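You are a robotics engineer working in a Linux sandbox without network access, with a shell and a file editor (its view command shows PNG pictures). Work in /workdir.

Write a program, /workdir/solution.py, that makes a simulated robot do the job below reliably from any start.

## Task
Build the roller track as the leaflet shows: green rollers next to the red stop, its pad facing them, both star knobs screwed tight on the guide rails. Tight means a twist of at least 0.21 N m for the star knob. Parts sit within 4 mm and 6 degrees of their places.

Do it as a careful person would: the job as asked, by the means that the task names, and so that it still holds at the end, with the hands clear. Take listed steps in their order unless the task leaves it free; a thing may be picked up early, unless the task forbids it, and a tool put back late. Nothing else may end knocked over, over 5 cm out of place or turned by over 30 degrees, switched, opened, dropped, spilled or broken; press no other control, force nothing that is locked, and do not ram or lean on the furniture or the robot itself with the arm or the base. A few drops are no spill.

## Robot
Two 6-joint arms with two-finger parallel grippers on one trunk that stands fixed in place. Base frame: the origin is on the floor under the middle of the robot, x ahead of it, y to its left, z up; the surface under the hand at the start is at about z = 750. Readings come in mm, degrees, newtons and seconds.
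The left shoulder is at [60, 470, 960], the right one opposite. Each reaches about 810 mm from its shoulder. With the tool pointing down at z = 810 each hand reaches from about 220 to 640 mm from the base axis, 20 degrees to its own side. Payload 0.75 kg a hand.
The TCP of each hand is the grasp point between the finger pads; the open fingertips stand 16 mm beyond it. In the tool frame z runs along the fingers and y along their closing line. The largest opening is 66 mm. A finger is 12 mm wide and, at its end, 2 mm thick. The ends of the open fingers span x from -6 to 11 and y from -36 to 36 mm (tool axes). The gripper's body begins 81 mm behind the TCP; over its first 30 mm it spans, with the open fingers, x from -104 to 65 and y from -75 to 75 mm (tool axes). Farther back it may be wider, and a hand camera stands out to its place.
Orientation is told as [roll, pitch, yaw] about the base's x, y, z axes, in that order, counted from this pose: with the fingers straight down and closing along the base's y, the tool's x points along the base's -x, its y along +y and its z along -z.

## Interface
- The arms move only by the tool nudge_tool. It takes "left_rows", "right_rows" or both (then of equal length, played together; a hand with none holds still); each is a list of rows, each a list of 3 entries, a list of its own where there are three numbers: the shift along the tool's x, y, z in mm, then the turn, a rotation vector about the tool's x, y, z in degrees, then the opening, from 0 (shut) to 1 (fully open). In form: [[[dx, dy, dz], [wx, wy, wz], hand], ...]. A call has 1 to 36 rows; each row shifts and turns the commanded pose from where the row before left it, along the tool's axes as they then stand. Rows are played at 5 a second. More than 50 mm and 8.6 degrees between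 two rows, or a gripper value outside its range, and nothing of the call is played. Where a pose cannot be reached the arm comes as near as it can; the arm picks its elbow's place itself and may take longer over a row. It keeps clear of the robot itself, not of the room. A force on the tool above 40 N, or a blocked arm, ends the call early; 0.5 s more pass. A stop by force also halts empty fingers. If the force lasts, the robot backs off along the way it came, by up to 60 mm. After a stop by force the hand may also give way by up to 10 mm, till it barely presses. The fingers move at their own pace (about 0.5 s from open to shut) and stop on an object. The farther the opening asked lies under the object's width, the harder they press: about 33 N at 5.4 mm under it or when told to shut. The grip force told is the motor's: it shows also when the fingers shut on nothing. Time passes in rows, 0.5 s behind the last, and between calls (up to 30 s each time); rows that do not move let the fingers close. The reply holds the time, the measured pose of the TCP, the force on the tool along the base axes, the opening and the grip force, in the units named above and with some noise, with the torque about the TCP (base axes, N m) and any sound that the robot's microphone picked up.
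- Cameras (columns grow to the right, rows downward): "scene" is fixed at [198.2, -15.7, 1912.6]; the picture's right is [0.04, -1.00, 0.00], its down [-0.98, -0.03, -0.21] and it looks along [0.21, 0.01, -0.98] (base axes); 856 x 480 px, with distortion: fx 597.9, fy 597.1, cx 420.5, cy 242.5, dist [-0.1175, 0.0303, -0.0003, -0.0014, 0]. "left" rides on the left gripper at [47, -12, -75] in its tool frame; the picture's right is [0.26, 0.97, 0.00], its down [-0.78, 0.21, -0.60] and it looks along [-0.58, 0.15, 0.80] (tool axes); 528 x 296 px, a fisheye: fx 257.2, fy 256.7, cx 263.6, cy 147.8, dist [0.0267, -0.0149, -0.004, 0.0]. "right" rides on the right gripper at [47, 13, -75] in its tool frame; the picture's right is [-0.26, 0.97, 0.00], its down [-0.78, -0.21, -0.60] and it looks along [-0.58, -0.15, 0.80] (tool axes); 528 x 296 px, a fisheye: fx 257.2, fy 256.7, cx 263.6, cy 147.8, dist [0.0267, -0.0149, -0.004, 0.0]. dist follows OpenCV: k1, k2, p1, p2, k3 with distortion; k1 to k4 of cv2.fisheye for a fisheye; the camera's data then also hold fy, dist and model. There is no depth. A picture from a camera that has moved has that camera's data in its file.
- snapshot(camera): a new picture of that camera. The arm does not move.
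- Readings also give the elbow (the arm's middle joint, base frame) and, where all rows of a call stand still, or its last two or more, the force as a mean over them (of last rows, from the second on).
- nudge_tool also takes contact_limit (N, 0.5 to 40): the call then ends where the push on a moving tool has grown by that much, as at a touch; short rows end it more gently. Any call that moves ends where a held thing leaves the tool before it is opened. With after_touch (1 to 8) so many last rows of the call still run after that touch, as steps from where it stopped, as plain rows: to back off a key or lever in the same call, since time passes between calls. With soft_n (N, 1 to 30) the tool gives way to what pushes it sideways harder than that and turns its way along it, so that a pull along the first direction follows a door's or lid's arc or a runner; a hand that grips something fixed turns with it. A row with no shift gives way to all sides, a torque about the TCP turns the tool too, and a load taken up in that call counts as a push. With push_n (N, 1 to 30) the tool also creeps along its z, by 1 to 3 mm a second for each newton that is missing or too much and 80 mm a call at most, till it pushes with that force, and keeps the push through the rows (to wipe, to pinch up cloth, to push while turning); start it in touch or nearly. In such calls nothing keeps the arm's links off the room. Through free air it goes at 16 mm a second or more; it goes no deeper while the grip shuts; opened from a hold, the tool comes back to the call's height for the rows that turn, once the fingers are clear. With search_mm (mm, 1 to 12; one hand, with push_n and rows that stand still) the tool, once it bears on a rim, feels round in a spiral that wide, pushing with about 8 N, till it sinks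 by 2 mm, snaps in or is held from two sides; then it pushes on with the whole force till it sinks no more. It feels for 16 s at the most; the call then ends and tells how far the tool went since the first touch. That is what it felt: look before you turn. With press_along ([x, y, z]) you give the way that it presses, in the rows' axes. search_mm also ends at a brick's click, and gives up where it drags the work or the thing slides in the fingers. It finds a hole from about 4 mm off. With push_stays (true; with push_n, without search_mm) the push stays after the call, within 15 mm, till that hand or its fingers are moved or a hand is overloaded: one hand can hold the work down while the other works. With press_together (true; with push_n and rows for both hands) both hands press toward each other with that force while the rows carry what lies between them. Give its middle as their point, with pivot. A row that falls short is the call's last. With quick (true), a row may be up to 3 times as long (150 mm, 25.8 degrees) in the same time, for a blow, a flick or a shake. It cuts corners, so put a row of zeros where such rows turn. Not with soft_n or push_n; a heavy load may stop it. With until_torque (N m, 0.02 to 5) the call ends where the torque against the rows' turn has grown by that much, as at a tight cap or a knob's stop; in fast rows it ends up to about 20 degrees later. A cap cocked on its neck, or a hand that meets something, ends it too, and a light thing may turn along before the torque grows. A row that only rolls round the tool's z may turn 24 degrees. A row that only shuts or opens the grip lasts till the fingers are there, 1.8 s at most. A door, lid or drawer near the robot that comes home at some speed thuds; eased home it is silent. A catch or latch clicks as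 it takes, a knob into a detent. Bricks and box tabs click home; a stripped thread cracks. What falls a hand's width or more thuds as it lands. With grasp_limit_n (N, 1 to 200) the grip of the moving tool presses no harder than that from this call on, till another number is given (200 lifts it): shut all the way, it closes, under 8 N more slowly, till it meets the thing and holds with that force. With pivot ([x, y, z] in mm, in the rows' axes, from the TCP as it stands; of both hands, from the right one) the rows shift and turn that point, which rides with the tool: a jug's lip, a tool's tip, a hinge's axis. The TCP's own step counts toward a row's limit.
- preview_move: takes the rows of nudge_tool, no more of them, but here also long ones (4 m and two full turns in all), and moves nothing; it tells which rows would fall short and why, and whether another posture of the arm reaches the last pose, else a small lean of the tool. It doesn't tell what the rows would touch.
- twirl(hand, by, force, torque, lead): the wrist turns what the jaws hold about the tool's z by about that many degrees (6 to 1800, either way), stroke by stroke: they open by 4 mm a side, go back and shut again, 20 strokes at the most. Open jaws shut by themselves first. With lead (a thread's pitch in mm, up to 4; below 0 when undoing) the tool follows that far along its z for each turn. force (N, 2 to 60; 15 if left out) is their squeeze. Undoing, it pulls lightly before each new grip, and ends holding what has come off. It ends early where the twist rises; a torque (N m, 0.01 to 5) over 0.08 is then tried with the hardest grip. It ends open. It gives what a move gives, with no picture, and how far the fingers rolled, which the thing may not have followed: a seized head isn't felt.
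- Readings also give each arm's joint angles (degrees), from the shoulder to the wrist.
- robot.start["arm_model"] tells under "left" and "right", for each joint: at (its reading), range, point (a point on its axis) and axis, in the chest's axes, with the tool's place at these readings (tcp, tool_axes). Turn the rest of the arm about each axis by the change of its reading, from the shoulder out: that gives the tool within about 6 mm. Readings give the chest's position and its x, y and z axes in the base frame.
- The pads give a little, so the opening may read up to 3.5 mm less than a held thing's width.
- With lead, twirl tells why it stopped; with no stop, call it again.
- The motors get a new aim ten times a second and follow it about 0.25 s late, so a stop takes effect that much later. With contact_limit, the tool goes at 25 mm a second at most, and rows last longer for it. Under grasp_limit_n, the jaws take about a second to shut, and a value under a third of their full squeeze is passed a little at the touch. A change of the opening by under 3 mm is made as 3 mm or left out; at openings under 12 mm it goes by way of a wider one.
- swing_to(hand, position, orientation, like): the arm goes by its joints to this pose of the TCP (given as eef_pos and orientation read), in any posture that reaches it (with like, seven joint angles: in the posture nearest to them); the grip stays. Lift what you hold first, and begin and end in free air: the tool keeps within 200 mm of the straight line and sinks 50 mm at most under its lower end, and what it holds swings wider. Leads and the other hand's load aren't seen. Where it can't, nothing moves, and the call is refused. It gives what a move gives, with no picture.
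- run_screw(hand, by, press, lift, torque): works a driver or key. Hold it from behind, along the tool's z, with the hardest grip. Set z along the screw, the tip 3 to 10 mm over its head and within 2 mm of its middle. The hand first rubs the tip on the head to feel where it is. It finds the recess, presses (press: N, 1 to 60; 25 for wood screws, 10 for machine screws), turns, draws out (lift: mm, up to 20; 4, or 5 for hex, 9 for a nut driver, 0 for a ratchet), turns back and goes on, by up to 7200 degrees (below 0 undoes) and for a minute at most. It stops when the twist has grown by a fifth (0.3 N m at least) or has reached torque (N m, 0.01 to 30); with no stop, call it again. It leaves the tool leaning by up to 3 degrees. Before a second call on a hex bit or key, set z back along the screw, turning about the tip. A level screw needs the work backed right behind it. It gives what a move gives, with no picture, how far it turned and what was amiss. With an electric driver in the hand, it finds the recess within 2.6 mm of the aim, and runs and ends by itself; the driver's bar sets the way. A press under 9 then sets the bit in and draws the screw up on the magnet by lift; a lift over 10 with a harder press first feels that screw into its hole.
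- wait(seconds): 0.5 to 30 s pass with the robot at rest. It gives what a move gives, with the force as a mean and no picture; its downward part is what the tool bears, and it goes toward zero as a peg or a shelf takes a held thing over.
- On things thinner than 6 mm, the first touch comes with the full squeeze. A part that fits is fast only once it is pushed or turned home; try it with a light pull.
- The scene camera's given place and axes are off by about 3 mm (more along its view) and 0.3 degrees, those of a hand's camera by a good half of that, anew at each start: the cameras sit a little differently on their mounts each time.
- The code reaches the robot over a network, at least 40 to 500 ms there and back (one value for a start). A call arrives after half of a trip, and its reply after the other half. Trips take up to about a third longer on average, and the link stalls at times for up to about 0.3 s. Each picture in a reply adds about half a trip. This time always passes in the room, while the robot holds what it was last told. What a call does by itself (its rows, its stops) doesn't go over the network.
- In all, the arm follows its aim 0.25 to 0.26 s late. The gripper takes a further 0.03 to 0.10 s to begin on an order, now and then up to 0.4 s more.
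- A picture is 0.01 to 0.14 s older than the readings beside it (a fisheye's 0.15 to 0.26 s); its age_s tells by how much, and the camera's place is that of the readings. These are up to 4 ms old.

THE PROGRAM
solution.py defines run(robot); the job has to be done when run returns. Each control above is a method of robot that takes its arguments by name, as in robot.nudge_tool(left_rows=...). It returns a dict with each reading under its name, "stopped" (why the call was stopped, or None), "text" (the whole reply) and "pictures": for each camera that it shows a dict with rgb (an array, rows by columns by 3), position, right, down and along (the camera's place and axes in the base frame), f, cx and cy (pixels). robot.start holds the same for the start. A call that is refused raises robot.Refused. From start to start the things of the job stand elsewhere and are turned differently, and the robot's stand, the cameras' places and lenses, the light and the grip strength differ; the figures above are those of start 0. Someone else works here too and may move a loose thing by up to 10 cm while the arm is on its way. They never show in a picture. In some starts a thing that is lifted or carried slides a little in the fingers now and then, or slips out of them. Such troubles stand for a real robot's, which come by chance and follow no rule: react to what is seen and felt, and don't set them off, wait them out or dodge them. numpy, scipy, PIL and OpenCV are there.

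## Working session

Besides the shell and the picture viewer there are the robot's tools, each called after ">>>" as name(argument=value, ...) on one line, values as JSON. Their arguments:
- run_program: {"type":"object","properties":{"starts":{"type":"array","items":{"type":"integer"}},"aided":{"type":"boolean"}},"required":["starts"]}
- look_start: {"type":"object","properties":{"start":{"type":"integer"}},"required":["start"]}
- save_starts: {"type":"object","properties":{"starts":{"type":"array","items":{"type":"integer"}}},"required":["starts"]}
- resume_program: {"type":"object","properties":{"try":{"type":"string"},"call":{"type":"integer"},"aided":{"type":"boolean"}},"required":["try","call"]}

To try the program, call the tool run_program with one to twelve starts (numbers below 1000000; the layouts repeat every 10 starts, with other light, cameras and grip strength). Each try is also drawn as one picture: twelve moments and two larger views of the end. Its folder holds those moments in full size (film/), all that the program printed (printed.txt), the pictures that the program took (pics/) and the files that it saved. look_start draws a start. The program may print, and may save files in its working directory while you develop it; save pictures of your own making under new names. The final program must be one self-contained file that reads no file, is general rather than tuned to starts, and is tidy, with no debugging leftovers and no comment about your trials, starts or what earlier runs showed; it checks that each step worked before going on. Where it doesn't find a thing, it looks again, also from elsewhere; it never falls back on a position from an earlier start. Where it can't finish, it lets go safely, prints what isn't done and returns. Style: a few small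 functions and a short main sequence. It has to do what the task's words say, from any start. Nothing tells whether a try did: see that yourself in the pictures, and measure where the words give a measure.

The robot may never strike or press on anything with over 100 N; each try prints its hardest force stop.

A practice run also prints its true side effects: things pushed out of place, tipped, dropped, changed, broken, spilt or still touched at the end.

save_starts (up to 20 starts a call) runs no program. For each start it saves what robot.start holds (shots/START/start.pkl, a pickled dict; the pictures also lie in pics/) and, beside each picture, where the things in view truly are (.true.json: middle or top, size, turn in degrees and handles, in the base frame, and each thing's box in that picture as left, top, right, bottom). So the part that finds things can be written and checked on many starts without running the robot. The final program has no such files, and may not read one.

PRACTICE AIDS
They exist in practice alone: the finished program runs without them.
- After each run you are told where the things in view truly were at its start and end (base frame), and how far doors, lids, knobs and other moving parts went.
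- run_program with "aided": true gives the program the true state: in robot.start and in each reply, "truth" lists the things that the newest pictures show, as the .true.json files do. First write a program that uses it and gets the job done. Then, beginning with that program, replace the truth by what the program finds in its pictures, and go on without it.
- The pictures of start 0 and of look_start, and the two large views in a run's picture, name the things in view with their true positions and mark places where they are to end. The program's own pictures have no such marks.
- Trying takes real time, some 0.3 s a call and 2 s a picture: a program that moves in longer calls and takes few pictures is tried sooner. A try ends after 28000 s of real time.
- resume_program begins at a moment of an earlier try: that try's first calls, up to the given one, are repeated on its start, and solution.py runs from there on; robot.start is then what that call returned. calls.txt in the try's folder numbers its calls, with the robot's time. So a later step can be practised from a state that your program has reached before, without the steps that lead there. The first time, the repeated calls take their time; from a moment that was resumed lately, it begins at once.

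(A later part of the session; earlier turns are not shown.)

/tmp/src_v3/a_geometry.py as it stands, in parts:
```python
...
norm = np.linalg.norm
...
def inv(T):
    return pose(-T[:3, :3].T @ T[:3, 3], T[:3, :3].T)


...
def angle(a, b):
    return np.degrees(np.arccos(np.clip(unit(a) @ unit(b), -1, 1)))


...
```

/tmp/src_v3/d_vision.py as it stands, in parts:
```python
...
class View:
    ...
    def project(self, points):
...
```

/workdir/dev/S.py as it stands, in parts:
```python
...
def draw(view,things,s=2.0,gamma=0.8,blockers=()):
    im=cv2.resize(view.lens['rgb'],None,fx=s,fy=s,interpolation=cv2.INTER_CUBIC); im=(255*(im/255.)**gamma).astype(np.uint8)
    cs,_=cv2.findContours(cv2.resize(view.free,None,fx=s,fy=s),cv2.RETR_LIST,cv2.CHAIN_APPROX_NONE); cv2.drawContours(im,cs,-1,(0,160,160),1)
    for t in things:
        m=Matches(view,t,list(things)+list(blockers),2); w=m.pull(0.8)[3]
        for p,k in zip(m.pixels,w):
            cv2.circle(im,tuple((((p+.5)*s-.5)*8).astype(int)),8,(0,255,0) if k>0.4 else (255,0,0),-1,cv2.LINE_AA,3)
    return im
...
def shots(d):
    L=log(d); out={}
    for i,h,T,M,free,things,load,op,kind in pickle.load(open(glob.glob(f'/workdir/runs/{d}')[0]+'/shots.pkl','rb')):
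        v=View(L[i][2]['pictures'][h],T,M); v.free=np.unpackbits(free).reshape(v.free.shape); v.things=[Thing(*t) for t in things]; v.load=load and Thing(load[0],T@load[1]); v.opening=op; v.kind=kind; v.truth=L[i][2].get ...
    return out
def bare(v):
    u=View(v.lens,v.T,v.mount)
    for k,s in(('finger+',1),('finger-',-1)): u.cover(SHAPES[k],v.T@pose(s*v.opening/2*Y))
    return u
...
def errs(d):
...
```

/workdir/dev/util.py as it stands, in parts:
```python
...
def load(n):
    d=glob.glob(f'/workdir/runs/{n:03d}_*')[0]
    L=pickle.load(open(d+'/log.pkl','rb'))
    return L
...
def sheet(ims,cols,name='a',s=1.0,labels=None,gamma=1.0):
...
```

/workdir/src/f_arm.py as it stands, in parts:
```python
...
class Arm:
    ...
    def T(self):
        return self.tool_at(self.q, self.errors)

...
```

```bash
cd /workdir/dev; ls; cat mk py par p2.py ed.py nt; cat S.py
```

```text
S.py
arm0.py
ba0.py
base0.py
cache.py
cal.pkl
cal.py
cal2.py
cam0.py
cams3.pkl
d1.py
dims.py
e1.py
e2.py
e3.py
e4.py
e5.py
e6.py
ed.py
fing.py
fing2.py
frm.py
go
hand0.py
hv.py
jac.py
k1.py
k2.py
k3.py
lag.py
lag2.py
lerr.py
mk
mkset.py
mock.py
nt
old
p1.py
p2.py
par
prt.py
py
rec.py
refine.py
sh.py
sv.py
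t.py
t2.py
t3.py
t4.py
t5.py
t6.py
taps.py
util.py
#!/bin/bash
cd /workdir/dev; cat ../src/[a-y]_*.py "$@" rec.py > ../solution.py
#!/bin/bash
cd /workdir/dev; export OMP_NUM_THREADS=1 OPENBLAS_NUM_THREADS=1; (echo "from S import *"; cat) | timeout ${1:-550} python3 -
#!/bin/bash
export OMP_NUM_THREADS=1 OPENBLAS_NUM_THREADS=1
(python3 $1 20 21 22 23 24 > /tmp/o1 2>&1 & python3 $1 25 26 27 28 29 > /tmp/o2 2>&1; wait); cat /tmp/o1 /tmp/o2
from S import *
import S
def carry(b,part,legs,base):
    O.append(f'{part.kind}: '+show(legs)); part.T=legs[-1].end
    if base is b.frame: b.fitted[part]=inv(base.T)@legs[-1].end
def slide_board(b,st):
    e,h=frame_holds(b,st); O.append(f'SLIDE {b.board.T[:2,3]}->{st[:2,3]} e{e:.1f} {[round(x.tool[0,3]) for x in h]}'); W=st@inv(b.board.T)
    if not np.isfinite(e) or norm(st-b.board.T)<10: raise KeyError
    for t in [p for p in b.loose() if on_board(p)]+[b.board,b.frame]: t.T=W@t.T
S.carry=carry; S.slide_board=slide_board
for s in map(int,sys.argv[1:]):
    b=true_bench(s-20); O=[]; t0=time.time()
    try:
        for k,seat in steps(b): fill(b,k,seat)
    except KeyError: O.append('FAIL')
    print(s,'%.0fs'%(time.time()-t0),'\n    '.join(o for o in O if '>' in o or 'FAIL' in o))
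import glob
def sub(a,b,f=None,n=1):
    hits=[p for p in sorted(glob.glob('/workdir/src/*.py')) if a in open(p).read() and (f is None or '/src/'+f in p)]
    assert len(hits)==1,(a[:70],hits); s=open(hits[0]).read(); assert n==0 or s.count(a)==n,(a[:70],s.count(a)); open(hits[0],'w').write(s.replace(a,b))
def fn(name,new,f=None):
    "replace a whole def (function or method)"
    import re
    hits=[(p,m) for p in sorted(glob.glob('/workdir/src/*.py')) if f is None or '/src/'+f in p for m in re.finditer(r'^( *)def '+name+r'\(.*\n(?:(?:\1 +.*)?\n)*',open(p).read(),re.M)]
    assert len(hits)==1,(name,hits); p,m=hits[0]; s=open(p).read(); old=m.group(0); tail=old[len(old.rstrip('\n')):]
    open(p,'w').write(s[:m.start()]+(new.strip('\n')+tail if new.strip() else '')+s[m.end():])
#!/bin/bash
# nt run from to
awk -v a=$2 -v b=$3 '$1>=a && $1<=b' /workdir/runs/$1/notes.txt | sed 's/-0\. /0 /g; s/\. / /g; s/  */ /g' | cut -c1-${4:-150}
# loads the source parts into this namespace
import glob,sys,pickle,json,time
for _f in sorted(glob.glob('/workdir/src/[a-z]_*.py')): exec(compile(open(_f).read(),_f,'exec'))
from util import *
np.set_printoptions(suppress=True,linewidth=200,precision=2)
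def rd(r,h): return pose(r[h+'_eef_pos'], Rotation.from_euler('xyz', r[h+'_orientation'], degrees=True).as_matrix() @ DOWN)
def start(s): return pickle.load(open(f'/workdir/shots/{s}/start.pkl','rb'))
def draw(view,things,s=2.0,gamma=0.8,blockers=()):
    im=cv2.resize(view.lens['rgb'],None,fx=s,fy=s,interpolation=cv2.INTER_CUBIC); im=(255*(im/255.)**gamma).astype(np.uint8)
    cs,_=cv2.findContours(cv2.resize(view.free,None,fx=s,fy=s),cv2.RETR_LIST,cv2.CHAIN_APPROX_NONE); cv2.drawContours(im,cs,-1,(0,160,160),1)
    for t in things:
        m=Matches(view,t,list(things)+list(blockers),2); w=m.pull(0.8)[3]
        for p,k in zip(m.pixels,w):
            cv2.circle(im,tuple((((p+.5)*s-.5)*8).astype(int)),8,(0,255,0) if k>0.4 else (255,0,0),-1,cv2.LINE_AA,3)
    return im
class Fake:
    def __init__(s,st): s.start=st
def truth(s):
    d={}
    for f in sorted(glob.glob(f'/workdir/shots/{s%10}/pics/*.true.json'))+sorted(glob.glob(f'/workdir/shots/{s%10+10}/pics/*.true.json')):
        j=json.load(open(f)); j=j if isinstance(j,list) else j.get('things',j)
        for t in j: d.setdefault((t['name'],round(t['centre'][0]/8),round(t['centre'][1]/8)),t)
    return list(d.values())
def log(d): return pickle.load(open(glob.glob(f'/workdir/runs/{d}')[0]+'/log.pkl','rb'))
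NOTES=[]
def note(*a): NOTES.append(' '.join(f'{x:.2f}' if isinstance(x,(float,np.floating)) else str(x) for x in a))
KIND={'steel roller':'steel','green brake roller':'green','red end stop':'stop','yellow guide rail':'rail','star knob':'knob','blue track frame':'frame','roller track board':'board'}
def compare(b,T):
    o=[]
    for p in b.parts:
        t=min((t for t in T if KIND.get(t['name'])==p.kind),key=lambda t:norm(t['centre']-p.T[:3,3])); e=norm(t['centre']-p.T[:3,3])
        o.append(f"{p.kind[:3]} {e:.0f}/{p.support:.2f}"+(f"/t{angle(p.T[:3,2],Z):.0f}:{t['tilt']}" if p.kind in('stop','knob') else '')+(f"/h{heading(p.T[:,0]):.0f}" if p.kind=='rail' else '')+('!!' if e>20 else ''))
    return ' '.join(o)+' MISSING '*any(b.missing(k) for k in COUNTS)+' '.join(k for k in COUNTS if b.missing(k))
def true_bench(s):
    b=_tb(s); b.home=b.board.T; b.frame.riders=b.fitted; return b
def _tb(s):
    b=Bench(Fake(start(s))); T=log(f'008_start{20+s%10}')[0][2]['truth']
    for t in T:
        k=KIND.get(t['name']); R=rot(t['yaw']*Z)
        if k=='board': b.board=Thing(k,pose(t['centre']))
        elif k=='frame': b.frame=Thing(k,pose(t['centre']-41*Z,R))
        elif k in('steel','green'): b.parts.append(Thing(k,pose(t['centre'],R@rot(90*Z))))
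        elif k=='stop': P=pose(t['centre'],{2:rot(-52*Z)@rot(90*X),4:rot(8*Z)@rot(-90*X)}.get(s%10,R@rot(90*Z))); b.parts.append(Thing(k,P@pose(-4*Y)))
        elif k: b.parts.append(Thing(k,pose(t['centre'],R@rot(t['tilt']*X))))
    return b
def show(legs): return ' > '.join(f"{l.arm.hand[0]}[w{l.grasp.width:.0f} x{l.grasp.tool[0,3]:.0f} t{angle((l.start@l.grasp.tool)[:3,2],-Z):.0f}/{angle((l.end@l.grasp.tool)[:3,2],-Z):.0f}]@{l.end[0,3]:.0f},{l.end[1,3]:.0f}"+'^'*int(l.end[2,3]>900) for l in legs)
def shot(*a): pass
def mark(*a): pass
def shots(d):
    L=log(d); out={}
    for i,h,T,M,free,things,load,op,kind in pickle.load(open(glob.glob(f'/workdir/runs/{d}')[0]+'/shots.pkl','rb')):
        v=View(L[i][2]['pictures'][h],T,M); v.free=np.unpackbits(free).reshape(v.free.shape); v.things=[Thing(*t) for t in things]; v.load=load and Thing(load[0],T@load[1]); v.opening=op; v.kind=kind; v.truth=L[i][2].get('truth'); out[i]=v
    return out
def bare(v):
    u=View(v.lens,v.T,v.mount)
    for k,s in(('finger+',1),('finger-',-1)): u.cover(SHAPES[k],v.T@pose(s*v.opening/2*Y))
    return u
def loaderr(d):
    for i,v in shots(d).items():
        if v.load and v.truth:
            F=next(t for t in v.things if t.kind=='frame'); tf=[t for t in v.truth if KIND.get(t['name'])=='frame']; tp=[t for t in v.truth if KIND.get(t['name'])==v.load.kind]
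            if not tf or not tp: continue
            tp=min(tp,key=lambda t:norm(t['centre']-v.load.T[:3,3])); c=apply(v.load.T,4*Y*(v.load.kind=='stop'))
            print(i,v.load.kind,'believed-true',(c-F.T[:3,3]-41*Z)-(np.subtract(tp['centre'],tf[0]['centre'])),'true',tp['centre'],tp.get('yaw'),tp.get('tilt'))
def trace(d,a,b,name='knob',zmin=800):
    L=log(d) if isinstance(d,str) else d
    for i in range(a,b+1):
        n,k,r=L[i]
        if 'clock' not in r: print(i,n,k); continue
        h='left' if 'left_rows' in k else 'right'; rows=k[h+'_rows']; P=np.array(r[h+'_eef_pos'])
        ts=[t for t in r.get('truth',[]) if name in t['name'] and t['centre'][2]>zmin]; t=min(ts,key=lambda t:norm(t['centre']-P)) if ts else None; f=[(*map(int,t['centre'][:2]),int(t['yaw'])) for t in r.get('truth',[]) if 'frame' in t['name']]
        print(i,h[0],len(rows),P,'F',np.round(r[h+'_force']).astype(int),'j6',r[h+'_joint angles'][6],'Tz',r[h+'_ft_torque'][2],'op',r[h+'_opening'],int(r[h+'_grip_force']),t and (*map(int,t['centre']),int(t['yaw']),t.get('tilt')),*f,*[l[:110] for l in r['text'].split('\n') if not l.startswith(('left_','right_','chest','clock','left joints','right joints'))])
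def errs(d):
    "believed-true of held part relative to frame, in frame axes, at the last look before each placing"
    S=shots(d); ks=sorted(S); out=[]
    for i,j in zip(ks,ks[1:]):
        v=S[i]
        if v.load and v.truth and v.kind=='frame' and (not S[j].load or j-i>3):
            F=next(t for t in v.things if t.kind=='frame'); tf=[t for t in v.truth if KIND.get(t['name'])=='frame']; tp=[t for t in v.truth if KIND.get(t['name'])==v.load.kind]
            if not tf or not tp: continue
            tp=min(tp,key=lambda t:norm(t['centre']-v.load.T[:3,3])); c=apply(v.load.T,4*Y*(v.load.kind=='stop'))
            e=apply(inv(F.T),c)-41*Z-rot(-tf[0]['yaw']*Z)@np.subtract(tp['centre'],tf[0]['centre']); e2=F.T[:3,:3].T@((c-F.T[:3,3]-41*Z)-np.subtract(tp['centre'],tf[0]['centre']))
            if norm(e2)<25: out.append((i,v.load.kind,e2,angle(v.T[:3,2],-Z)))
    return out
```

```bash
cd /workdir/dev; cat taps.py sh.py; python3 taps.py 017 | head -120
```

```text
import re,sys,glob,numpy as np
for d in sorted(glob.glob(f'/workdir/runs/{sys.argv[1]}*')):
    kind=None; cur=[]
    for l in open(d+'/notes.txt'):
        w=l.split()
        if len(w)<2: continue
        if w[1]=='leg': kind=w[3]
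        if w[1]=='tap': cur.append([float(x) for x in re.findall(r'-?\d+\.\d*',l)][:3])
        elif cur and w[1] not in('load','look') :
            if kind=='knob' or len(cur)>2: print(d[-2:],w[0],kind,' '.join('(%.1f %.1f|%.0f)'%tuple(c) for c in cur))
            cur=[]
from S import *
# sh.py run:call ...
C={}; V=[]
for a in sys.argv[1:]:
    d,i=a.split(':'); d=d.replace('_','_start'); C.setdefault(d,None); C[d]=C[d] or shots(d); V.append(C[d][int(i)])
s=1.0 if len(V)>4 else 1.45
sheet([draw(bare(v),v.things+([v.load] if v.load else []),s) for v in V],3 if len(V)>4 else min(2,len(V)),labels=sys.argv[1:])
30 399 knob (0.1 1.0|0)
30 472 knob (-1.0 1.9|0)
31 371 rail (1.9 2.0|33) (-1.1 -0.0|25) (-1.6 0.0|8)
31 425 knob (2.3 1.4|7) (0.1 1.0|2)
31 505 knob (0.1 -0.1|0)
32 351 knob (0.6 0.4|-0)
32 599 knob (1.4 -1.8|8) (0.3 -1.3|7) (1.4 -2.5|7) (-0.2 0.5|7) (-1.0 -1.5|8) (1.6 -2.5|8) (-1.8 0.9|2)
33 338 rail (2.0 1.3|32) (-1.9 -0.3|25) (-2.2 -0.1|9)
33 389 knob (-0.4 -0.2|0)
33 466 knob (0.0 0.4|-0)
34 426 knob (2.1 0.6|6) (-0.7 0.3|0)
34 511 knob (0.5 0.7|0)
36 350 knob (0.6 -0.1|-0)
36 426 knob (0.3 -0.1|0)
37 486 knob (0.8 0.4|7) (0.8 2.5|7) (0.1 -2.1|6) (2.5 2.7|7) (-0.0 0.8|7) (3.4 0.2|7) (0.8 2.8|7) (-0.9 -0.6|6) (3.9 0.6|6) (-0.6 1.5|6) (2.7 -1.5|6) (1.5 3.9|7) (-3.1 -0.3|6) (4.1 0.5|6)
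37 509 knob (0.2 3.9|12) (7.4 -0.4|12) (7.0 -2.6|11) (8.6 -2.4|11) (8.2 -3.0|11) (6.4 -3.5|12) (7.0 -3.2|11) (5.9 -4.0|12) (8.3 -3.6|11) (6.8 -3.3|11) (4.2 -3.5|11)
37 549 knob (2.8 0.0|6) (1.2 0.8|6) (1.3 -1.1|6) (2.0 2.1|6) (-1.2 0.8|6) (1.9 -1.1|6) (1.2 2.7|6) (-0.6 -1.7|2)
37 626 knob (0.1 -0.3|0)
38 404 knob (-0.2 0.3|1)
38 501 knob (2.3 2.8|4) (1.3 4.2|3)
38 525 knob (-0.3 0.0|0)
39 406 rail (1.5 1.4|32) (-1.1 0.8|26) (0.7 0.4|13)
39 431 knob (1.1 -0.9|1)
39 537 knob (-0.9 0.4|1)
55 412 knob (0.4 0.0|7) (1.6 3.9|8) (1.9 -0.9|7) (1.9 2.8|8) (0.3 1.7|7) (3.7 -0.2|7) (0.4 3.6|7) (-0.0 -0.7|7) (3.5 3.2|7) (-2.2 1.9|7) (3.1 -0.2|7) (2.2 4.7|7) (-1.1 -0.9|6) (5.6 1.0|6)
55 418 knob (1.3 0.7|7) (2.0 2.3|7) (0.6 -1.0|1)
55 493 knob (-0.1 0.8|2)
```

```bash
cd /workdir/dev; ./py <<'E'
for s in (30,31,32,33,34,55,36,37,38,39):
    d=f'017_start{s}'; L=log(d); SS=shots(d)
    for i,k,e,t in errs(d):
        if k=='knob':
            v=SS[i]; G=inv(v.load.T)@v.T
            print(s,i,e.round(1),'tilt %.0f'%t,'op',v.opening,'tool in knob',G[:3,3].round(1),'camera z in knob %.0f'%(inv(v.load.T)@v.camera)[2,3], 'knob tilt %.1f'%angle(v.load.T[:3,2],Z))
E
```

```text
30 396 [-1.3  0.1  0.6] tilt 30 op 32.0 tool in knob [ 4.3  0.  14.5] camera z in knob 104 knob tilt 0.2
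30 466 [-1.7  0.2 -1.3] tilt 46 op 32.0 tool in knob [-0.4 -8.8 12.1] camera z in knob 33 knob tilt 0.3
31 416 [-0.5 -0.1  1.2] tilt 25 op 31.1 tool in knob [-4.   0.5 13.8] camera z in knob 106 knob tilt 0.5
31 498 [ 0.6  0.1 -0.3] tilt 19 op 31.6 tool in knob [ 2.4 -0.1 13.8] camera z in knob 104 knob tilt 1.8
32 344 [-0.9 -0.5 -0.3] tilt 57 op 31.5 tool in knob [ 0.2 -4.9  9.6] camera z in knob 7 knob tilt 2.7
32 584 [-1.6 -2.1  1.4] tilt 40 op 31.7 tool in knob [-6.4 -0.  11.3] camera z in knob 102 knob tilt 0.8
33 382 [-0.4  0.4  0.7] tilt 28 op 32.0 tool in knob [-4.2  0.1 14.2] camera z in knob 103 knob tilt 0.6
33 459 [-0.  -0.  -0.2] tilt 16 op 31.6 tool in knob [ 0.1 -0.1 14.4] camera z in knob 99 knob tilt 1.9
34 417 [-1.1 -0.9  0.3] tilt 27 op 32.3 tool in knob [-0.2 -5.2  9.9] camera z in knob 102 knob tilt 2.9
34 505 [-0.4  0.  -0.2] tilt 29 op 32.0 tool in knob [-4.3  0.1 12.7] camera z in knob 105 knob tilt 0.9
55 371 [2.2 0.2 0.2] tilt 57 op 30.9 tool in knob [ 5.8  0.6 13.2] camera z in knob 102 knob tilt 16.0
55 408 [0.9 1.  1.3] tilt 44 op 30.9 tool in knob [ 5.6  0.9 13. ] camera z in knob 103 knob tilt 4.5
55 489 [-0.2  0.   1.4] tilt 31 op 31.6 tool in knob [ 4.1 -0.1 13.4] camera z in knob 104 knob tilt 1.2
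36 343 [-0.5  1.   0.1] tilt 31 op 31.4 tool in knob [ 4.1 -0.1 13.8] camera z in knob 105 knob tilt 0.5
36 422 [-0.1  1.3 -0.2] tilt 33 op 31.4 tool in knob [-3.5  0.1 14.5] camera z in knob 106 knob tilt 1.8
37 445 [ 1.6 -0.9  0.6] tilt 38 op 31.4 tool in knob [ 4.7  0.3 13.3] camera z in knob 100 knob tilt 2.4
37 481 [ 2.8 -2.  -0.1] tilt 64 op 30.7 tool in knob [ 7.8  2.1 10.6] camera z in knob 88 knob tilt 4.5
37 528 [ 1.2 -0.9 -0.3] tilt 41 op 30.7 tool in knob [ 5.9  1.5 15.4] camera z in knob 102 knob tilt 0.8
37 619 [-0.3  0.3  0.8] tilt 30 op 31.4 tool in knob [-2.8  0.2 12.7] camera z in knob 100 knob tilt 1.4
38 397 [-0.1  0.4  1.5] tilt 26 op 32.0 tool in knob [-6.3  0.1 14.1] camera z in knob 102 knob tilt 0.8
38 492 [-0.9  1.6  3.6] tilt 45 op 32.3 tool in knob [ 0.   5.8 12.4] camera z in knob 31 knob tilt 0.3
38 519 [1.4 1.1 0.8] tilt 16 op 31.4 tool in knob [-0.2  2.7 17.4] camera z in knob 102 knob tilt 0.8
39 425 [-0.3  0.5 -0.3] tilt 16 op 31.6 tool in knob [-0.2  2.2 15.7] camera z in knob 103 knob tilt 0.6
39 534 [0.2 1.1 1.3] tilt 27 op 32.1 tool in knob [-4.6  0.  13.6] camera z in knob 104 knob tilt 1.1
```

```bash
cd /workdir/dev; ./nt 017_start38 235 275; echo; ./nt 017_start37 405 500 | grep -v tap; echo;  ./nt 017_start55 340 412 | grep -v tap
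```

```text
237 load [ 0.4 0 -0.5 -0.1 0.6 -0.1] 0.86 254
237 look frame [ 0.3 -0.2 0 0 0 -0.1] 0.77 634 arm [-0.2 0.2 -0.3]
242 hover [ 0.3 0 0.2 0.1 -0.1 0.1]
243 down [0 0.3 -0.7 0.2 -0.3 0.1]
248 look stop [ 0.7 1 -0.2 0.6 -0.2 0.1] 0.92 187 arm [0 -0.1 0 ]
248 placed [ 1.1 0.5 -0.3 0.6 -0.3 0.1]
248 MARK 7
248 leg right knob 33 [ 353 -490 763.] [ 412 -387 776.]
251 look knob [-0.3 0.7 1.4 2.5 -3.2 -0.8] 0.76 93 arm [ 0.1 -0.2 -0.4]
253 look knob [ 0.4 -0.4 0 1.2 -0.2 -0.5] 0.69 153 arm [0 0 0.1]
257 at grasp [-0.5 0.8 0.7 0.1 -0.4 0 ]
258 closed 30.70 33
259 MARK 7
261 load [-1.5 -0.3 3.5 0 1 -0.1] 0.58 182
261 load [-4 -0.2 1.7 0 34.9 0.7] 0.63 169
261 look board [-0.6 0 0 0 0 -0.1] 0.93 61 arm [-0.1 -0.2 -0.3]
262 STOPPED nudge_tool stopped in row 13 (right hand): the force on the tool passed its limit at 40 N (the readings are from after the stop); the comm
262 SNAG stopped in row 13 (right hand): the force on the tool passed its limit at 40 N (the readings are from after the stop); the commanded pose is 
266 again board [ 0.8 -0.7 0 0 0 0 ] 0.97
266 again frame [-0.6 -2.5 0 0 0 -0.1] 0.86
266 confirm rail [ 0.4 0.1 -0.1 0.3 0.1 0 ] 0.92 159
266 confirm knob [-0.1 0.2 0 0.2 -0.1 0.2] 0.93 33
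266 MARK 7
266 leg right knob 33 [ 353 -489 764.] [ 429 -327 776.]
266 MARK 7
268 load [-0.2 0.1 -0.2 -0.4 0.7 -0.3] 0.60 95
268 load [ 2.9 0.3 0.9 -0.5 -32.9 -0.2] 0.67 91
268 look board [-0.3 0.1 0 0 0 -0.2] 0.68 12 arm [0 0.2 0.3]
275 look knob [10.2 -6.8 -3.3 0.6 0 -0.4] 0.71 27 arm [-0.4 0.2 0.3]
275 placed [10.7 -6.7 -3.4 0.6 -0.1 -0.6]
275 MARK 7
275 leg right knob 33 [ 438 -334 772.] [ 339 -146 776.]

406 look rail [-0.1 0.1 -0.1 0.9 0.3 0.1] 0.95 212 arm [0 0.1 0 ]
409 at grasp [-0.3 0.7 -0.4 0.1 0.2 0.3]
410 closed 29.20 30
411 MARK 8
414 load [ 0.3 0.2 -0.6 0.5 0.3 0.2] 0.93 191
414 look frame [-0.6 0.3 0 0 0 -0.1] 0.66 552 arm [ 0.1 0 0.2]
417 load [0 -0.1 0.1 -0.1 -0.1 0.1] 0.93 190
417 look frame [-0.1 -0.4 0 0 0 -0.1] 0.48 393 arm [0 0.3 0.3]
422 hover [0 0.1 2.8 -0.2 0 0.2]
424 load [ 0.1 0 -0.1 0.1 0.1 0 ] 0.94 191
424 look frame [ 0.3 -0.4 0 0 0 -0.5] 0.41 292 arm [-0.1 0 0 ]
426 down [ 1.2 1.8 1.1 0.5 -0.5 0.3]
431 look rail [0.6 0.6 1.3 0.2 0.7 0.1] 0.87 195 arm [ 0 0 0.3]
431 placed [ 0.3 0.3 1.4 0.3 0.7 -0.3]
431 MARK 9
431 choose knob 9.44 1
431 leg right knob 30 [ 278 -512 775.] [ 442 -109 851.]
433 look knob [ 1 4.2 1.3 0.3 -0.7 0.4] 0.93 88 arm [-0.2 -0.3 0 ]
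435 look knob [-0.2 0.2 0.2 0.5 1.6 -0.1] 0.91 136 arm [ 0 0 -0.]
438 at grasp [ 0.2 0.2 0.7 -0.2 -0.2 0.2]
439 closed 31.80 30
440 MARK 9
442 load [-1.5 0.3 0.8 -0.8 -2.1 2.4] 0.47 121
442 load [-1.8 0.2 -0.7 -1.2 -8.2 2.6] 0.50 123
442 look frame [ 0.3 0.9 0.2 0 0 -0.2] 0.71 899 arm [ 0.1 -0.1 -0.7]
445 load [0 -0.1 -0.4 -1.7 -2.8 2.3] 0.74 126
445 look frame [ 0.1 0 0 0 0 0 ] 0.68 697 arm [0 0.1 0.3]
449 hover [-0.2 -0.2 -0.6 0.1 0.3 -0.3]
478 load [ 1.7 -0.6 -2.2 -1.9 -7.9 1.1] 0.37 136
478 load [ 2.6 -0.6 -4.5 -1.8 -22.7 0.8] 0.47 138
478 look frame [-0.1 -0.2 0.1 0 0 0.1] 0.70 823 arm [ 0 0 -0.5]
481 load [-2.5 -0.1 3.6 -2 3.8 1.4] 0.56 130
481 load [-2.5 -0.1 3.6 -2 3.8 1.4] 0.56 130
481 look frame [ 0.5 -0.1 0 0 0 0 ] 0.70 634 arm [-0.3 0.1 0.1]
486 hover [-3.2 4.5 1.2 0.1 0.5 0.4]

340 load [-0.3 -0.1 2.2 -0.2 -0.9 -0.2] 0.94 180
340 look frame [ 1 -0.4 0 0 0 -0.2] 0.70 265 arm [0 0 0.1]
343 load [-0.1 0 0.2 0 -0.2 -0.1] 0.92 179
343 look frame [-0.9 0.1 0 0 0 0 ] 0.64 260 arm [ 0.8 0 0.5]
348 hover [ 0.1 0.3 1.3 -0.1 0 0.2]
350 load [0 0 0 -0.1 0.1 0 ] 0.90 179
350 look frame [-0.4 -0.2 -0.1 0 0 0.1] 0.51 251 arm [0.1 0 0.1]
352 down [ 0.9 -0.5 1.7 0.3 -0.1 -0.1]
357 look rail [ 0.7 -0.6 0.9 -0.1 -0.5 -0.1] 0.85 197 arm [-0.1 0 -0.6]
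357 placed [-0.7 -0.7 0.7 -0.1 -0.6 0 ]
357 MARK 9
357 choose knob 8.93 1
357 leg right knob 30 [ 332 -481 775.] [440 -89 851.]
359 look knob [-0.3 1.8 1.2 0.6 -0.6 -0.1] 0.95 87 arm [-0.4 0 -0.1]
361 look knob [ 0.1 0.4 0.7 0.5 0.9 -0.2] 0.92 134 arm [ 0 -0.1 -0.1]
364 at grasp [-0.1 -1 -0.1 -0.2 0.1 0.4]
365 closed 31.60 30
366 MARK 9
368 load [-0.8 0.1 0.3 -0.7 -2.7 1.7] 0.49 111
368 load [ -1.2 -0.2 -1.8 -1.1 -27.5 1.8] 0.46 116
368 look frame [-4.1 -0.1 -0.1 0 -0.1 -0.9] 0.72 890 arm [0.5 0 0.3]
371 load [ 0.9 -0.1 -1.5 -1.6 -0.8 1.5] 0.55 114
371 load [-0.3 0 1.7 -1.8 16 1.8] 0.64 109
371 look frame [ 0 -0.4 0 0 0 0.1] 0.83 547 arm [-0.1 -0.3 -0.8]
376 hover [-0.4 -0.5 -0.1 -0.3 0.2 -0.1]
405 load [ 0.2 -0.2 -0.3 -1.9 -2.7 2.2] 0.64 123
405 look frame [-0.3 0.2 0 0 0 -0.1] 0.77 779 arm [ 0.1 0 0.1]
408 load [ 0.3 0.2 0.2 -0.9 4.4 1.9] 0.84 117
408 look frame [ 0.1 0.2 0 0 0 0 ] 0.78 694 arm [ 0.1 -0.2 -0.6]
412 hover [-0.5 0 -0.6 0 0 0 ]
```

```bash
cd /workdir/dev; cat util.py | head -40; ./py <<'E'
ims=[];lab=[]
for d,ii in (('37',(442,445,478,481,528)),('55',(368,371,408)),('38',(261,268)),('32',(584,)),('30',(396,))):
    SS=shots('017_start'+d)
    for i in ii:
        v=SS[i]; im=draw(bare(v),[v.load],3,gamma=0.5); c=(v.project(v.load.T[:3,3])*3).astype(int)
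        im=np.pad(im,((200,200),(200,200),(0,0)))[c[1]+20:c[1]+380,c[0]+20:c[0]+380]; ims.append(im); lab.append(f'{d}:{i}')
sheet(ims,4,labels=lab)
E
```

```text
import numpy as np, cv2, pickle, glob
def load(n):
    d=glob.glob(f'/workdir/runs/{n:03d}_*')[0]
    L=pickle.load(open(d+'/log.pkl','rb'))
    return L
def pic(L,i,c=None):
    p=L[i][2]['pictures']; return p[c] if c else list(p.values())[0]
def sheet(ims,cols,name='a',s=1.0,labels=None,gamma=1.0):
    o=[]
    for k,im in enumerate(ims):
        im=cv2.resize(np.ascontiguousarray(im),None,fx=s,fy=s,interpolation=cv2.INTER_CUBIC if s>1 else cv2.INTER_AREA)
        if gamma!=1: im=(255*(im/255.)**gamma).astype(np.uint8)
        if labels is not None: cv2.putText(im,str(labels[k]),(4,16),0,0.55,(255,0,255),2)
        o.append(im)
    H=max(i.shape[0] for i in o); W=max(i.shape[1] for i in o)
    o=[np.pad(i,((0,H-i.shape[0]),(0,W-i.shape[1]),(0,0))) for i in o]
    while len(o)%cols: o.append(o[0]*0)
    cv2.imwrite(f'/workdir/v/{name}.png',np.vstack([np.hstack(o[i:i+cols]) for i in range(0,len(o),cols)])[...,::-1])
def plot(x,y,c=None,W=260,H=200,title=''):
    x,y=np.array(x,float),np.array(y,float); im=np.full((H,W,3),255,np.uint8)
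    x0,x1,y0,y1=min(x.min(),0),max(x.max(),0)+1e-9,min(y.min(),0),max(y.max(),0)+1e-9
    f=lambda a,b:(int(10+(a-x0)/(x1-x0)*(W-20)),int(H-15-(b-y0)/(y1-y0)*(H-30)))
    cv2.line(im,f(x0,0),f(x1,0),(150,)*3); cv2.line(im,f(0,y0),f(0,y1),(150,)*3)
    for i in range(len(x)):
        k=0 if c is None else float(np.clip(c[i],-1,1)); cv2.circle(im,f(x[i],y[i]),2,(int(128+127*k),int(160-160*abs(k)),int(128-127*k)),-1)
    cv2.putText(im,f'{title} x {x0:.2f}..{x1:.2f} y {y0:.2f}..{y1:.2f}',(2,10),0,.36,(0,0,0)); cv2.rectangle(im,(0,0),(W-1,H-1),(0,0,0))
    return im
```

View /workdir/v/a.png

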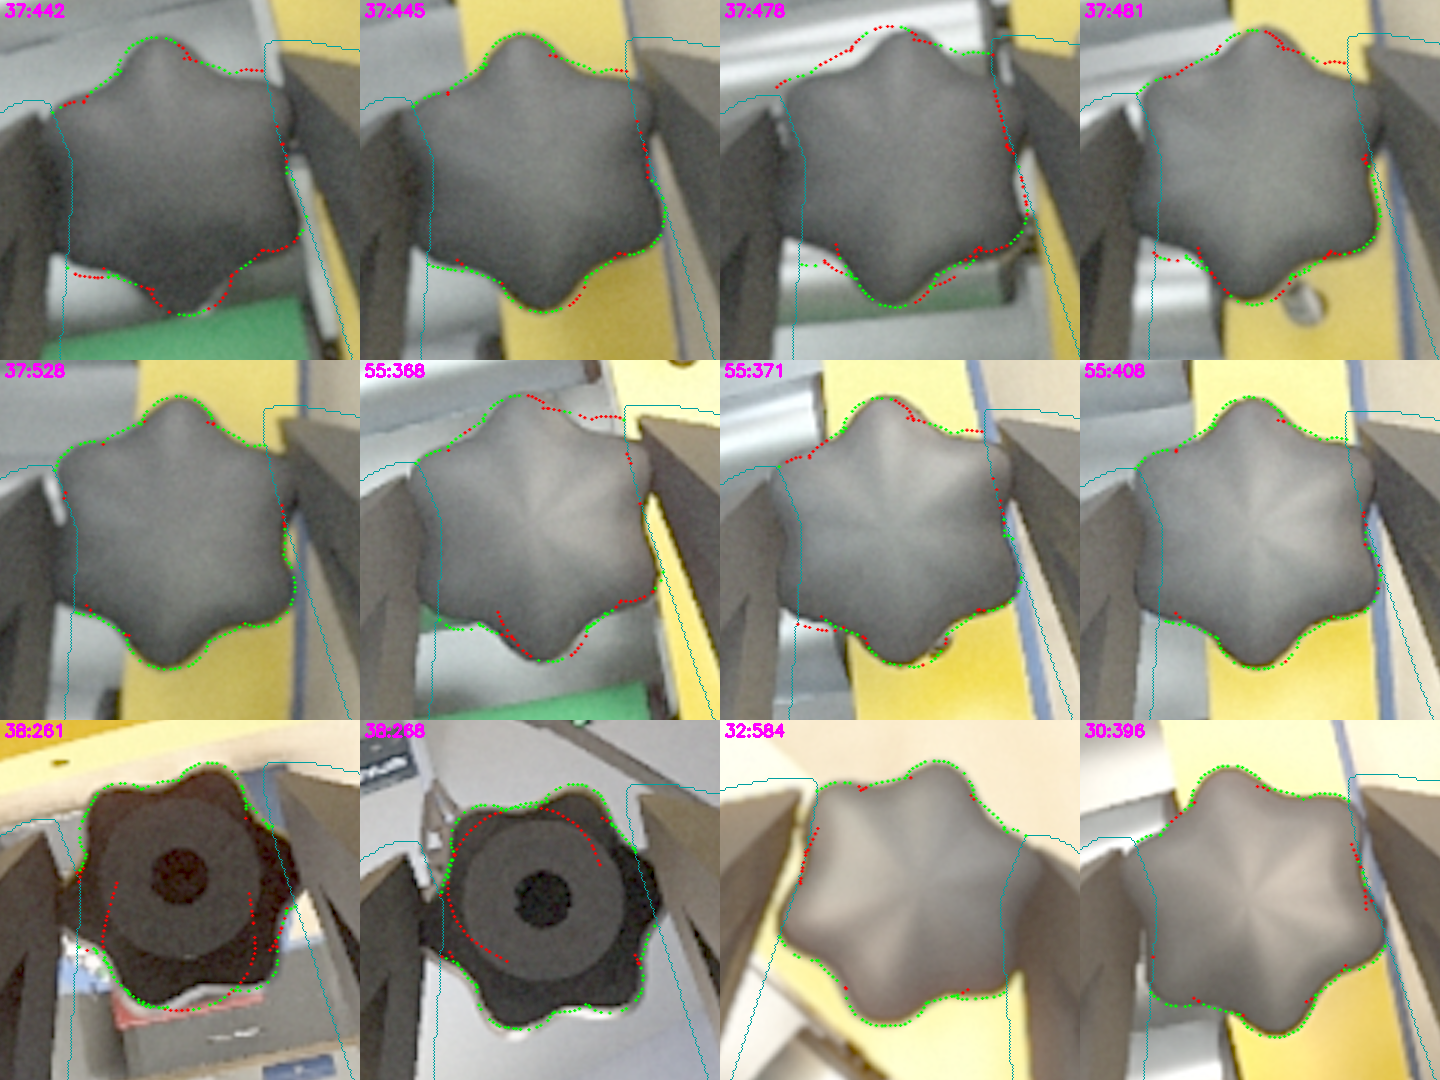

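```bash
cd /workdir/runs; for d in 01[5-7]*; do awk -v d=$d '$2=="load"{ if ($1==p) {print d, k, pl; print d, k, $0}; p=$1; pl=$0 } $2=="leg"{k=$4}' $d/notes.txt; done | sed 's/-0\. /0 /g; s/\. / /g; s/  */ /g' | cut -c1-110; echo; for d in 01[5-7]*; do python3 - $d <<'E'
import sys,re,numpy as np
k=None
for l in open(sys.argv[1]+'/notes.txt'):
    w=l.split()
    if len(w)>3 and w[1]=='leg': k=w[3]
    if len(w)>3 and w[1]=='load':
        v=np.array([float(x) for x in re.findall(r'-?\d+\.\d*',l)])
        if k!='knob' and (np.linalg.norm(v[:3])>3.5 or abs(v[4])>4): print(sys.argv[1],k,l.strip())
E
done
```

```text
017_start30 knob 463 load [-0.2 -0.2 1.8 -0.6 0.5 0 ] 0.47 177
017_start30 knob 463 load [-0.2 -0.2 1.8 -0.6 0.5 0 ] 0.47 177
017_start30 knob 466 load [-1.1 -0.3 4.6 0 3.8 -0.1] 0.26 194
017_start30 knob 466 load [-0.1 0 0.5 0 0.1 -0.3] 0.40 175
017_start32 rail 293 load [ 0.4 -0.1 -0.4 -0.3 -0.3 0 ] 0.60 175
017_start32 rail 293 load [ 0.5 -0.1 -0.6 -0.2 0 0 ] 0.61 172
017_start32 knob 581 load [ 0 0.1 -2.3 -0.3 1 0.7] 0.58 120
017_start32 knob 581 load [ -0.8 0.1 -3.7 -0.2 -10.7 1.1] 0.58 118
017_start34 stop 299 load [-14.7 0.2 5.6 0.7 -0.8 0.7] 0.57 268
017_start34 stop 299 load [-2.1 -0.2 14.7 -0.2 -3.1 -0.2] 0.90 231
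017_start37 steel 69 load [-2.7 -0.4 -1.4 0 3.5 -1.1] 0.48 112
017_start37 steel 69 load [ 3.7 -0.2 -1.1 0 -1.7 0.2] 0.62 123
017_start37 steel 80 load [-5.9 -0.3 -1.6 -0.4 6.2 -2.1] 0.21 126
017_start37 steel 80 load [ 1.9 0.8 2.8 0.1 -4.5 1.6] 0.66 118
017_start37 steel 214 load [-0.6 0.1 0.1 -0.1 -0.3 -0.2] 0.54 97
017_start37 steel 214 load [-0.6 0.1 0.1 -0.1 -0.3 -0.2] 0.54 97
017_start37 knob 442 load [-1.5 0.3 0.8 -0.8 -2.1 2.4] 0.47 121
017_start37 knob 442 load [-1.8 0.2 -0.7 -1.2 -8.2 2.6] 0.50 123
017_start37 knob 478 load [ 1.7 -0.6 -2.2 -1.9 -7.9 1.1] 0.37 136
017_start37 knob 478 load [ 2.6 -0.6 -4.5 -1.8 -22.7 0.8] 0.47 138
017_start37 knob 481 load [-2.5 -0.1 3.6 -2 3.8 1.4] 0.56 130
017_start37 knob 481 load [-2.5 -0.1 3.6 -2 3.8 1.4] 0.56 130
017_start37 knob 525 load [0 0.2 0.9 -1.6 0 1.5] 0.56 132
017_start37 knob 525 load [-0.4 0.3 3.5 -2 18.7 2.5] 0.57 123
017_start38 stop 213 load [-3.5 0.1 2.5 -2 0.5 0.1] 0.57 264
017_start38 stop 213 load [-1.7 0.1 2 -1.9 -0.1 -0.1] 0.73 261
017_start38 knob 261 load [-1.5 -0.3 3.5 0 1 -0.1] 0.58 182
017_start38 knob 261 load [-4 -0.2 1.7 0 34.9 0.7] 0.63 169
017_start38 knob 268 load [-0.2 0.1 -0.2 -0.4 0.7 -0.3] 0.60 95
017_start38 knob 268 load [ 2.9 0.3 0.9 -0.5 -32.9 -0.2] 0.67 91
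017_start38 knob 288 load [ 0.9 -0.1 -2.4 1.2 0.6 0 ] 0.47 174
017_start38 knob 288 load [-2.4 -0.2 0.5 0.9 25.5 -0.2] 0.90 142
017_start38 knob 489 load [ 3.6 0.1 -8.2 -0.1 -21.3 0.3] 0.18 160
017_start38 knob 489 load [ 3.1 0.1 0.7 0.2 -37.6 -0.4] 0.20 135
017_start38 knob 492 load [ 4.4 0.2 -11 0 -20.7 0.2] 0.22 170
017_start38 knob 492 load [ 3.4 -0.1 -6.3 0 -25.1 0.5] 0.24 162
017_start39 steel 141 load [ 2 -0.1 0.8 0 0.4 0.2] 0.55 142
017_start39 steel 141 load [ 3.8 -0.1 0.8 0 -0.9 0.3] 0.62 163
017_start55 knob 368 load [-0.8 0.1 0.3 -0.7 -2.7 1.7] 0.49 111
017_start55 knob 368 load [ -1.2 -0.2 -1.8 -1.1 -27.5 1.8] 0.46 116
017_start55 knob 371 load [ 0.9 -0.1 -1.5 -1.6 -0.8 1.5] 0.55 114
017_start55 knob 371 load [-0.3 0 1.7 -1.8 16 1.8] 0.64 109

017_start30 steel 64   load [-0. 0.1 -3.7 -0.1 5.8 0.4] 0.62 156
017_start30 steel 86   load [-0.9 0. 3.7 -0.2 -3. 0.6] 0.62 176
017_start31 steel 42   load [-1.7 -0.1 7.7 0.1 -6.8 -0.1] 0.68 112
017_start31 steel 91   load [-3.1 -0.1 3.2 -0. -2.3 0.2] 0.85 136
017_start31 steel 161   load [-3.8 0. 0.9 0.4 3. -0.7] 0.76 185
017_start33 steel 143   load [-2.1 0. -0.8 -0.3 5.3 0.7] 0.86 187
017_start33 steel 167   load [-4.4 0.1 2. 0.1 3.2 -0.2] 0.83 184
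017_start34 steel 96   load [-1.5 0.1 3.7 -0.1 -2. 0.3] 0.86 145
017_start34 steel 124   load [-1.8 0.1 3.7 -0.1 -2.8 0.4] 0.87 168
017_start34 stop 299   load [-14.7 0.2 5.6 0.7 -0.8 0.7] 0.57 268
017_start34 stop 299   load [-2.1 -0.2 14.7 -0.2 -3.1 -0.2] 0.90 231
017_start36 green 157   load [-3.4 -0. 4.1 -0.1 2.4 0.5] 0.95 188
017_start36 green 178   load [-0.5 0.1 0.4 0.1 4.6 -0.6] 0.96 184
017_start36 stop 231   load [-2.7 -0.2 2.4 -0.4 -0.3 -0.1] 0.88 256
017_start37 steel 69   load [ 3.7 -0.2 -1.1 -0. -1.7 0.2] 0.62 123
017_start37 steel 77   load [-6. -1. -2.7 -0. 5.3 -1.7] 0.78 120
017_start37 steel 80   load [-5.9 -0.3 -1.6 -0.4 6.2 -2.1] 0.21 126
017_start37 steel 80   load [ 1.9 0.8 2.8 0.1 -4.5 1.6] 0.66 118
017_start37 steel 100   load [-2.1 -0. 7.2 -0.2 -0.6 0.7] 0.78 136
017_start38 steel 110   load [-3.1 -0.1 3.1 -0. -2.1 0.3] 0.75 143
017_start38 stop 213   load [-3.5 0.1 2.5 -2. 0.5 0.1] 0.57 264
017_start39 steel 116   load [-0.3 0. 0.3 0. 4.3 0.1] 0.86 124
017_start39 steel 141   load [ 3.8 -0.1 0.8 -0. -0.9 0.3] 0.62 163
017_start39 steel 144   load [-3.7 0.1 -2.1 -0. 4.1 -0.1] 0.61 141
017_start39 stop 265   load [-3.8 -0.4 11.9 1.2 3.4 0.1] 0.79 245
017_start55 stop 240   load [-0. -0.1 4. 0.4 2. 0.1] 0.87 268
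017_start55 stop 261   load [-3.3 -0. 2.1 -1.4 1.3 -0.2] 0.72 256
```

```bash
cd /workdir/dev; python3 sh.py 017_38:288 017_38:489 017_38:492 017_30:463 017_30:466 017_37:69 017_37:77 017_37:80 017_31:42; ./nt 017_start38 275 300; ./nt 017_start38 470 526;  ./nt 017_start37 60 92
```

```text
275 look knob [10.2 -6.8 -3.3 0.6 0 -0.4] 0.71 27 arm [-0.4 0.2 0.3]
275 placed [10.7 -6.7 -3.4 0.6 -0.1 -0.6]
275 MARK 7
275 leg right knob 33 [ 438 -334 772.] [ 339 -146 776.]
277 look knob [-0.5 -1.8 1.7 -0.2 1.2 2.7] 0.51 109 arm [0 0.1 -0.3]
279 look knob [-1 1.2 3.2 1.2 3.9 -5.7] 0.47 173 arm [ 0.1 -0.1 -0.5]
284 at grasp [ 0.4 0.7 0.7 0.2 -0.2 0 ]
285 closed 31.40 33
286 MARK 7
288 load [ 0.9 -0.1 -2.4 1.2 0.6 0 ] 0.47 174
288 load [-2.4 -0.2 0.5 0.9 25.5 -0.2] 0.90 142
288 look board [ 0.6 -0.4 0 0 0 0 ] 0.99 64 arm [0 0.2 -0.1]
296 look knob [ 2.9 2.2 0.9 -6.5 4.4 3.9] 0.83 108 arm [ 0 -0.3 0.3]
296 placed [ 3.1 2.1 1 -6.5 4.4 3.9]
296 MARK 7
296 slide [446.3 31.8] [ 382 -160.] [np.float64(89.00300501674788), np.float64(-124.17337588530253)]
299 look frame [-1.1 -0.3 0 0 0 -0.4] 0.80 811 arm [ 0.1 0 -0.1]
471 load [ 3 0 -2.3 -0.4 -0.7 0.5] 0.73 188
471 look board [-0.9 1.4 0 0 0 0 ] 0.98 49 arm [ 0.1 -0.1 -0.1]
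478 look knob [ 0.6 4.2 1.1 -1.7 -1.2 -2.7] 0.50 122 arm [-0.1 -0.1 0 ]
478 placed [ 0.5 4 1 -1.7 -1.2 -2.6]
478 MARK 10
478 choose knob 8.98 1
478 leg right knob 33 [ 410 -481 777.] [ 343 -150 852.]
480 look knob [-1 0.9 0 0.7 -0.4 -3.2] 0.57 107 arm [ 0.1 0 0.1]
482 look knob [ 0.1 0 0 1.8 -4 -3.2] 0.51 176 arm [ 0 0 -0.1]
485 at grasp [ 0.8 -0.1 -0.4 0.4 0.1 0.1]
486 closed 32.30 33
487 MARK 10
489 load [ 3.6 0.1 -8.2 -0.1 -21.3 0.3] 0.18 160
489 load [ 3.1 0.1 0.7 0.2 -37.6 -0.4] 0.20 135
489 look frame [0.1 1.1 0 0 0 0.1] 0.57 806 arm [0 -0.1 -0.1]
492 load [ 4.4 0.2 -11 0 -20.7 0.2] 0.22 170
492 load [ 3.4 -0.1 -6.3 0 -25.1 0.5] 0.24 162
492 look frame [-0.2 -0.2 0 0 0 0.1] 0.60 677 arm [ 0.1 0.1 -0.1]
497 hover [ 1.3 -0.3 1 0.3 -0.4 0.1]
498 tap [ 2.3 2.8 4.3 0.7 -0.2 -0.6]
500 tap [ 1.3 4.2 3.3 1.1 -0.2 -0.4]
501 down [ 0.9 4.3 2.7 1 -0.1 -0.4]
506 look knob [ 1.9 6.2 -3.6 0.5 -0.3 -1.7] 0.50 135 arm [ 0 -0.3 0 ]
506 placed [ 1.8 5.4 -3.7 0.5 -0.3 -1.6]
506 MARK 10
506 choose knob 3.12 1
506 leg right knob 33 [ 345 -143 848.] [ 343 -149 852.]
508 look knob [-1.9 5.4 0.3 -0.8 -0.6 6.2] 0.87 88 arm [ 0 -0.1 -0.2]
510 look knob [ 0 0.4 -0.7 -0.1 0.1 1.3] 0.84 128 arm [ 0 0 -0.3]
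512 at grasp [ 0.5 -0.7 1.2 -0.1 -0.2 -0.1]
513 closed 31.40 33
514 MARK 10
516 load [-0.3 0 1.1 -0.2 -0.5 0 ] 0.74 127
516 look frame [ 0.1 -0.2 0 0 0 -0.2] 0.71 518 arm [0 0 0.1]
519 load [-0.8 0 0.7 -0.2 -1 -0.2] 0.85 127
519 look frame [-0.1 0.1 0 0 0 0.1] 0.76 516 arm [ 0.1 0 -0.1]
523 hover [-0.4 0 0.4 0 0 0.2]
524 tap [-0.3 0 0.3 0 0.1 0.3]
525 down [-0.3 0 0.3 0 0.1 0.1]
60 look steel [ 0.2 -0.4 0.1 0 0 0.2] 0.73 42 arm [-0.1 0.1 0.5]
62 at grasp [-0.5 0.1 0.9 0.1 0.5 -0.2]
63 closed 28.90 30
64 MARK 1
66 load [ 0.3 0.1 0.8 0 0.4 -0.1] 0.74 119
66 look frame [-0.3 1.1 0 0 0 -0.1] 0.81 394 arm [ 0 -0.1 -0.1]
69 load [-2.7 -0.4 -1.4 0 3.5 -1.1] 0.48 112
69 load [ 3.7 -0.2 -1.1 0 -1.7 0.2] 0.62 123
69 look frame [ 0.2 -0.2 0 0 0 0.1] 0.81 267 arm [-0.1 0.1 0 ]
74 hover [ 0.9 1.5 -0.6 0.1 0.2 -0.1]
75 down [-0.8 -4.2 10 -0.7 -0.8 -0.6]
77 load [-6 -1 -2.7 0 5.3 -1.7] 0.78 120
77 look frame [-0.1 0 0 0 0 0.1] 0.79 311 arm [0 0 0.]
80 load [-5.9 -0.3 -1.6 -0.4 6.2 -2.1] 0.21 126
80 load [ 1.9 0.8 2.8 0.1 -4.5 1.6] 0.66 118
80 look frame [ 0 0.2 0 0 0 0 ] 0.77 179 arm [0 -0.1 0 ]
82 hover [ 0.2 0.4 -0.2 0 -0.1 0 ]
83 down [ 2.4 -0.4 0.9 -0.4 0 0 ]
88 look steel [ 1.4 1.1 2.1 -0.1 0.2 -0.2] 0.62 70 arm [0 0 -0.3]
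88 placed [ 1.2 1.4 2 -0.1 0.2 -0.2]
88 MARK 2
88 choose steel 7.80 1
88 leg left steel 30 [363 374 778.] [423 77 805.]
90 look steel [ 0 -0.4 1.7 0 1.2 -0.1] 0.83 67 arm [0 0 -0.2]
92 look steel [ 0.6 -0.4 0.1 0 1.8 0.6] 0.83 43 arm [0 0 -0.]
```

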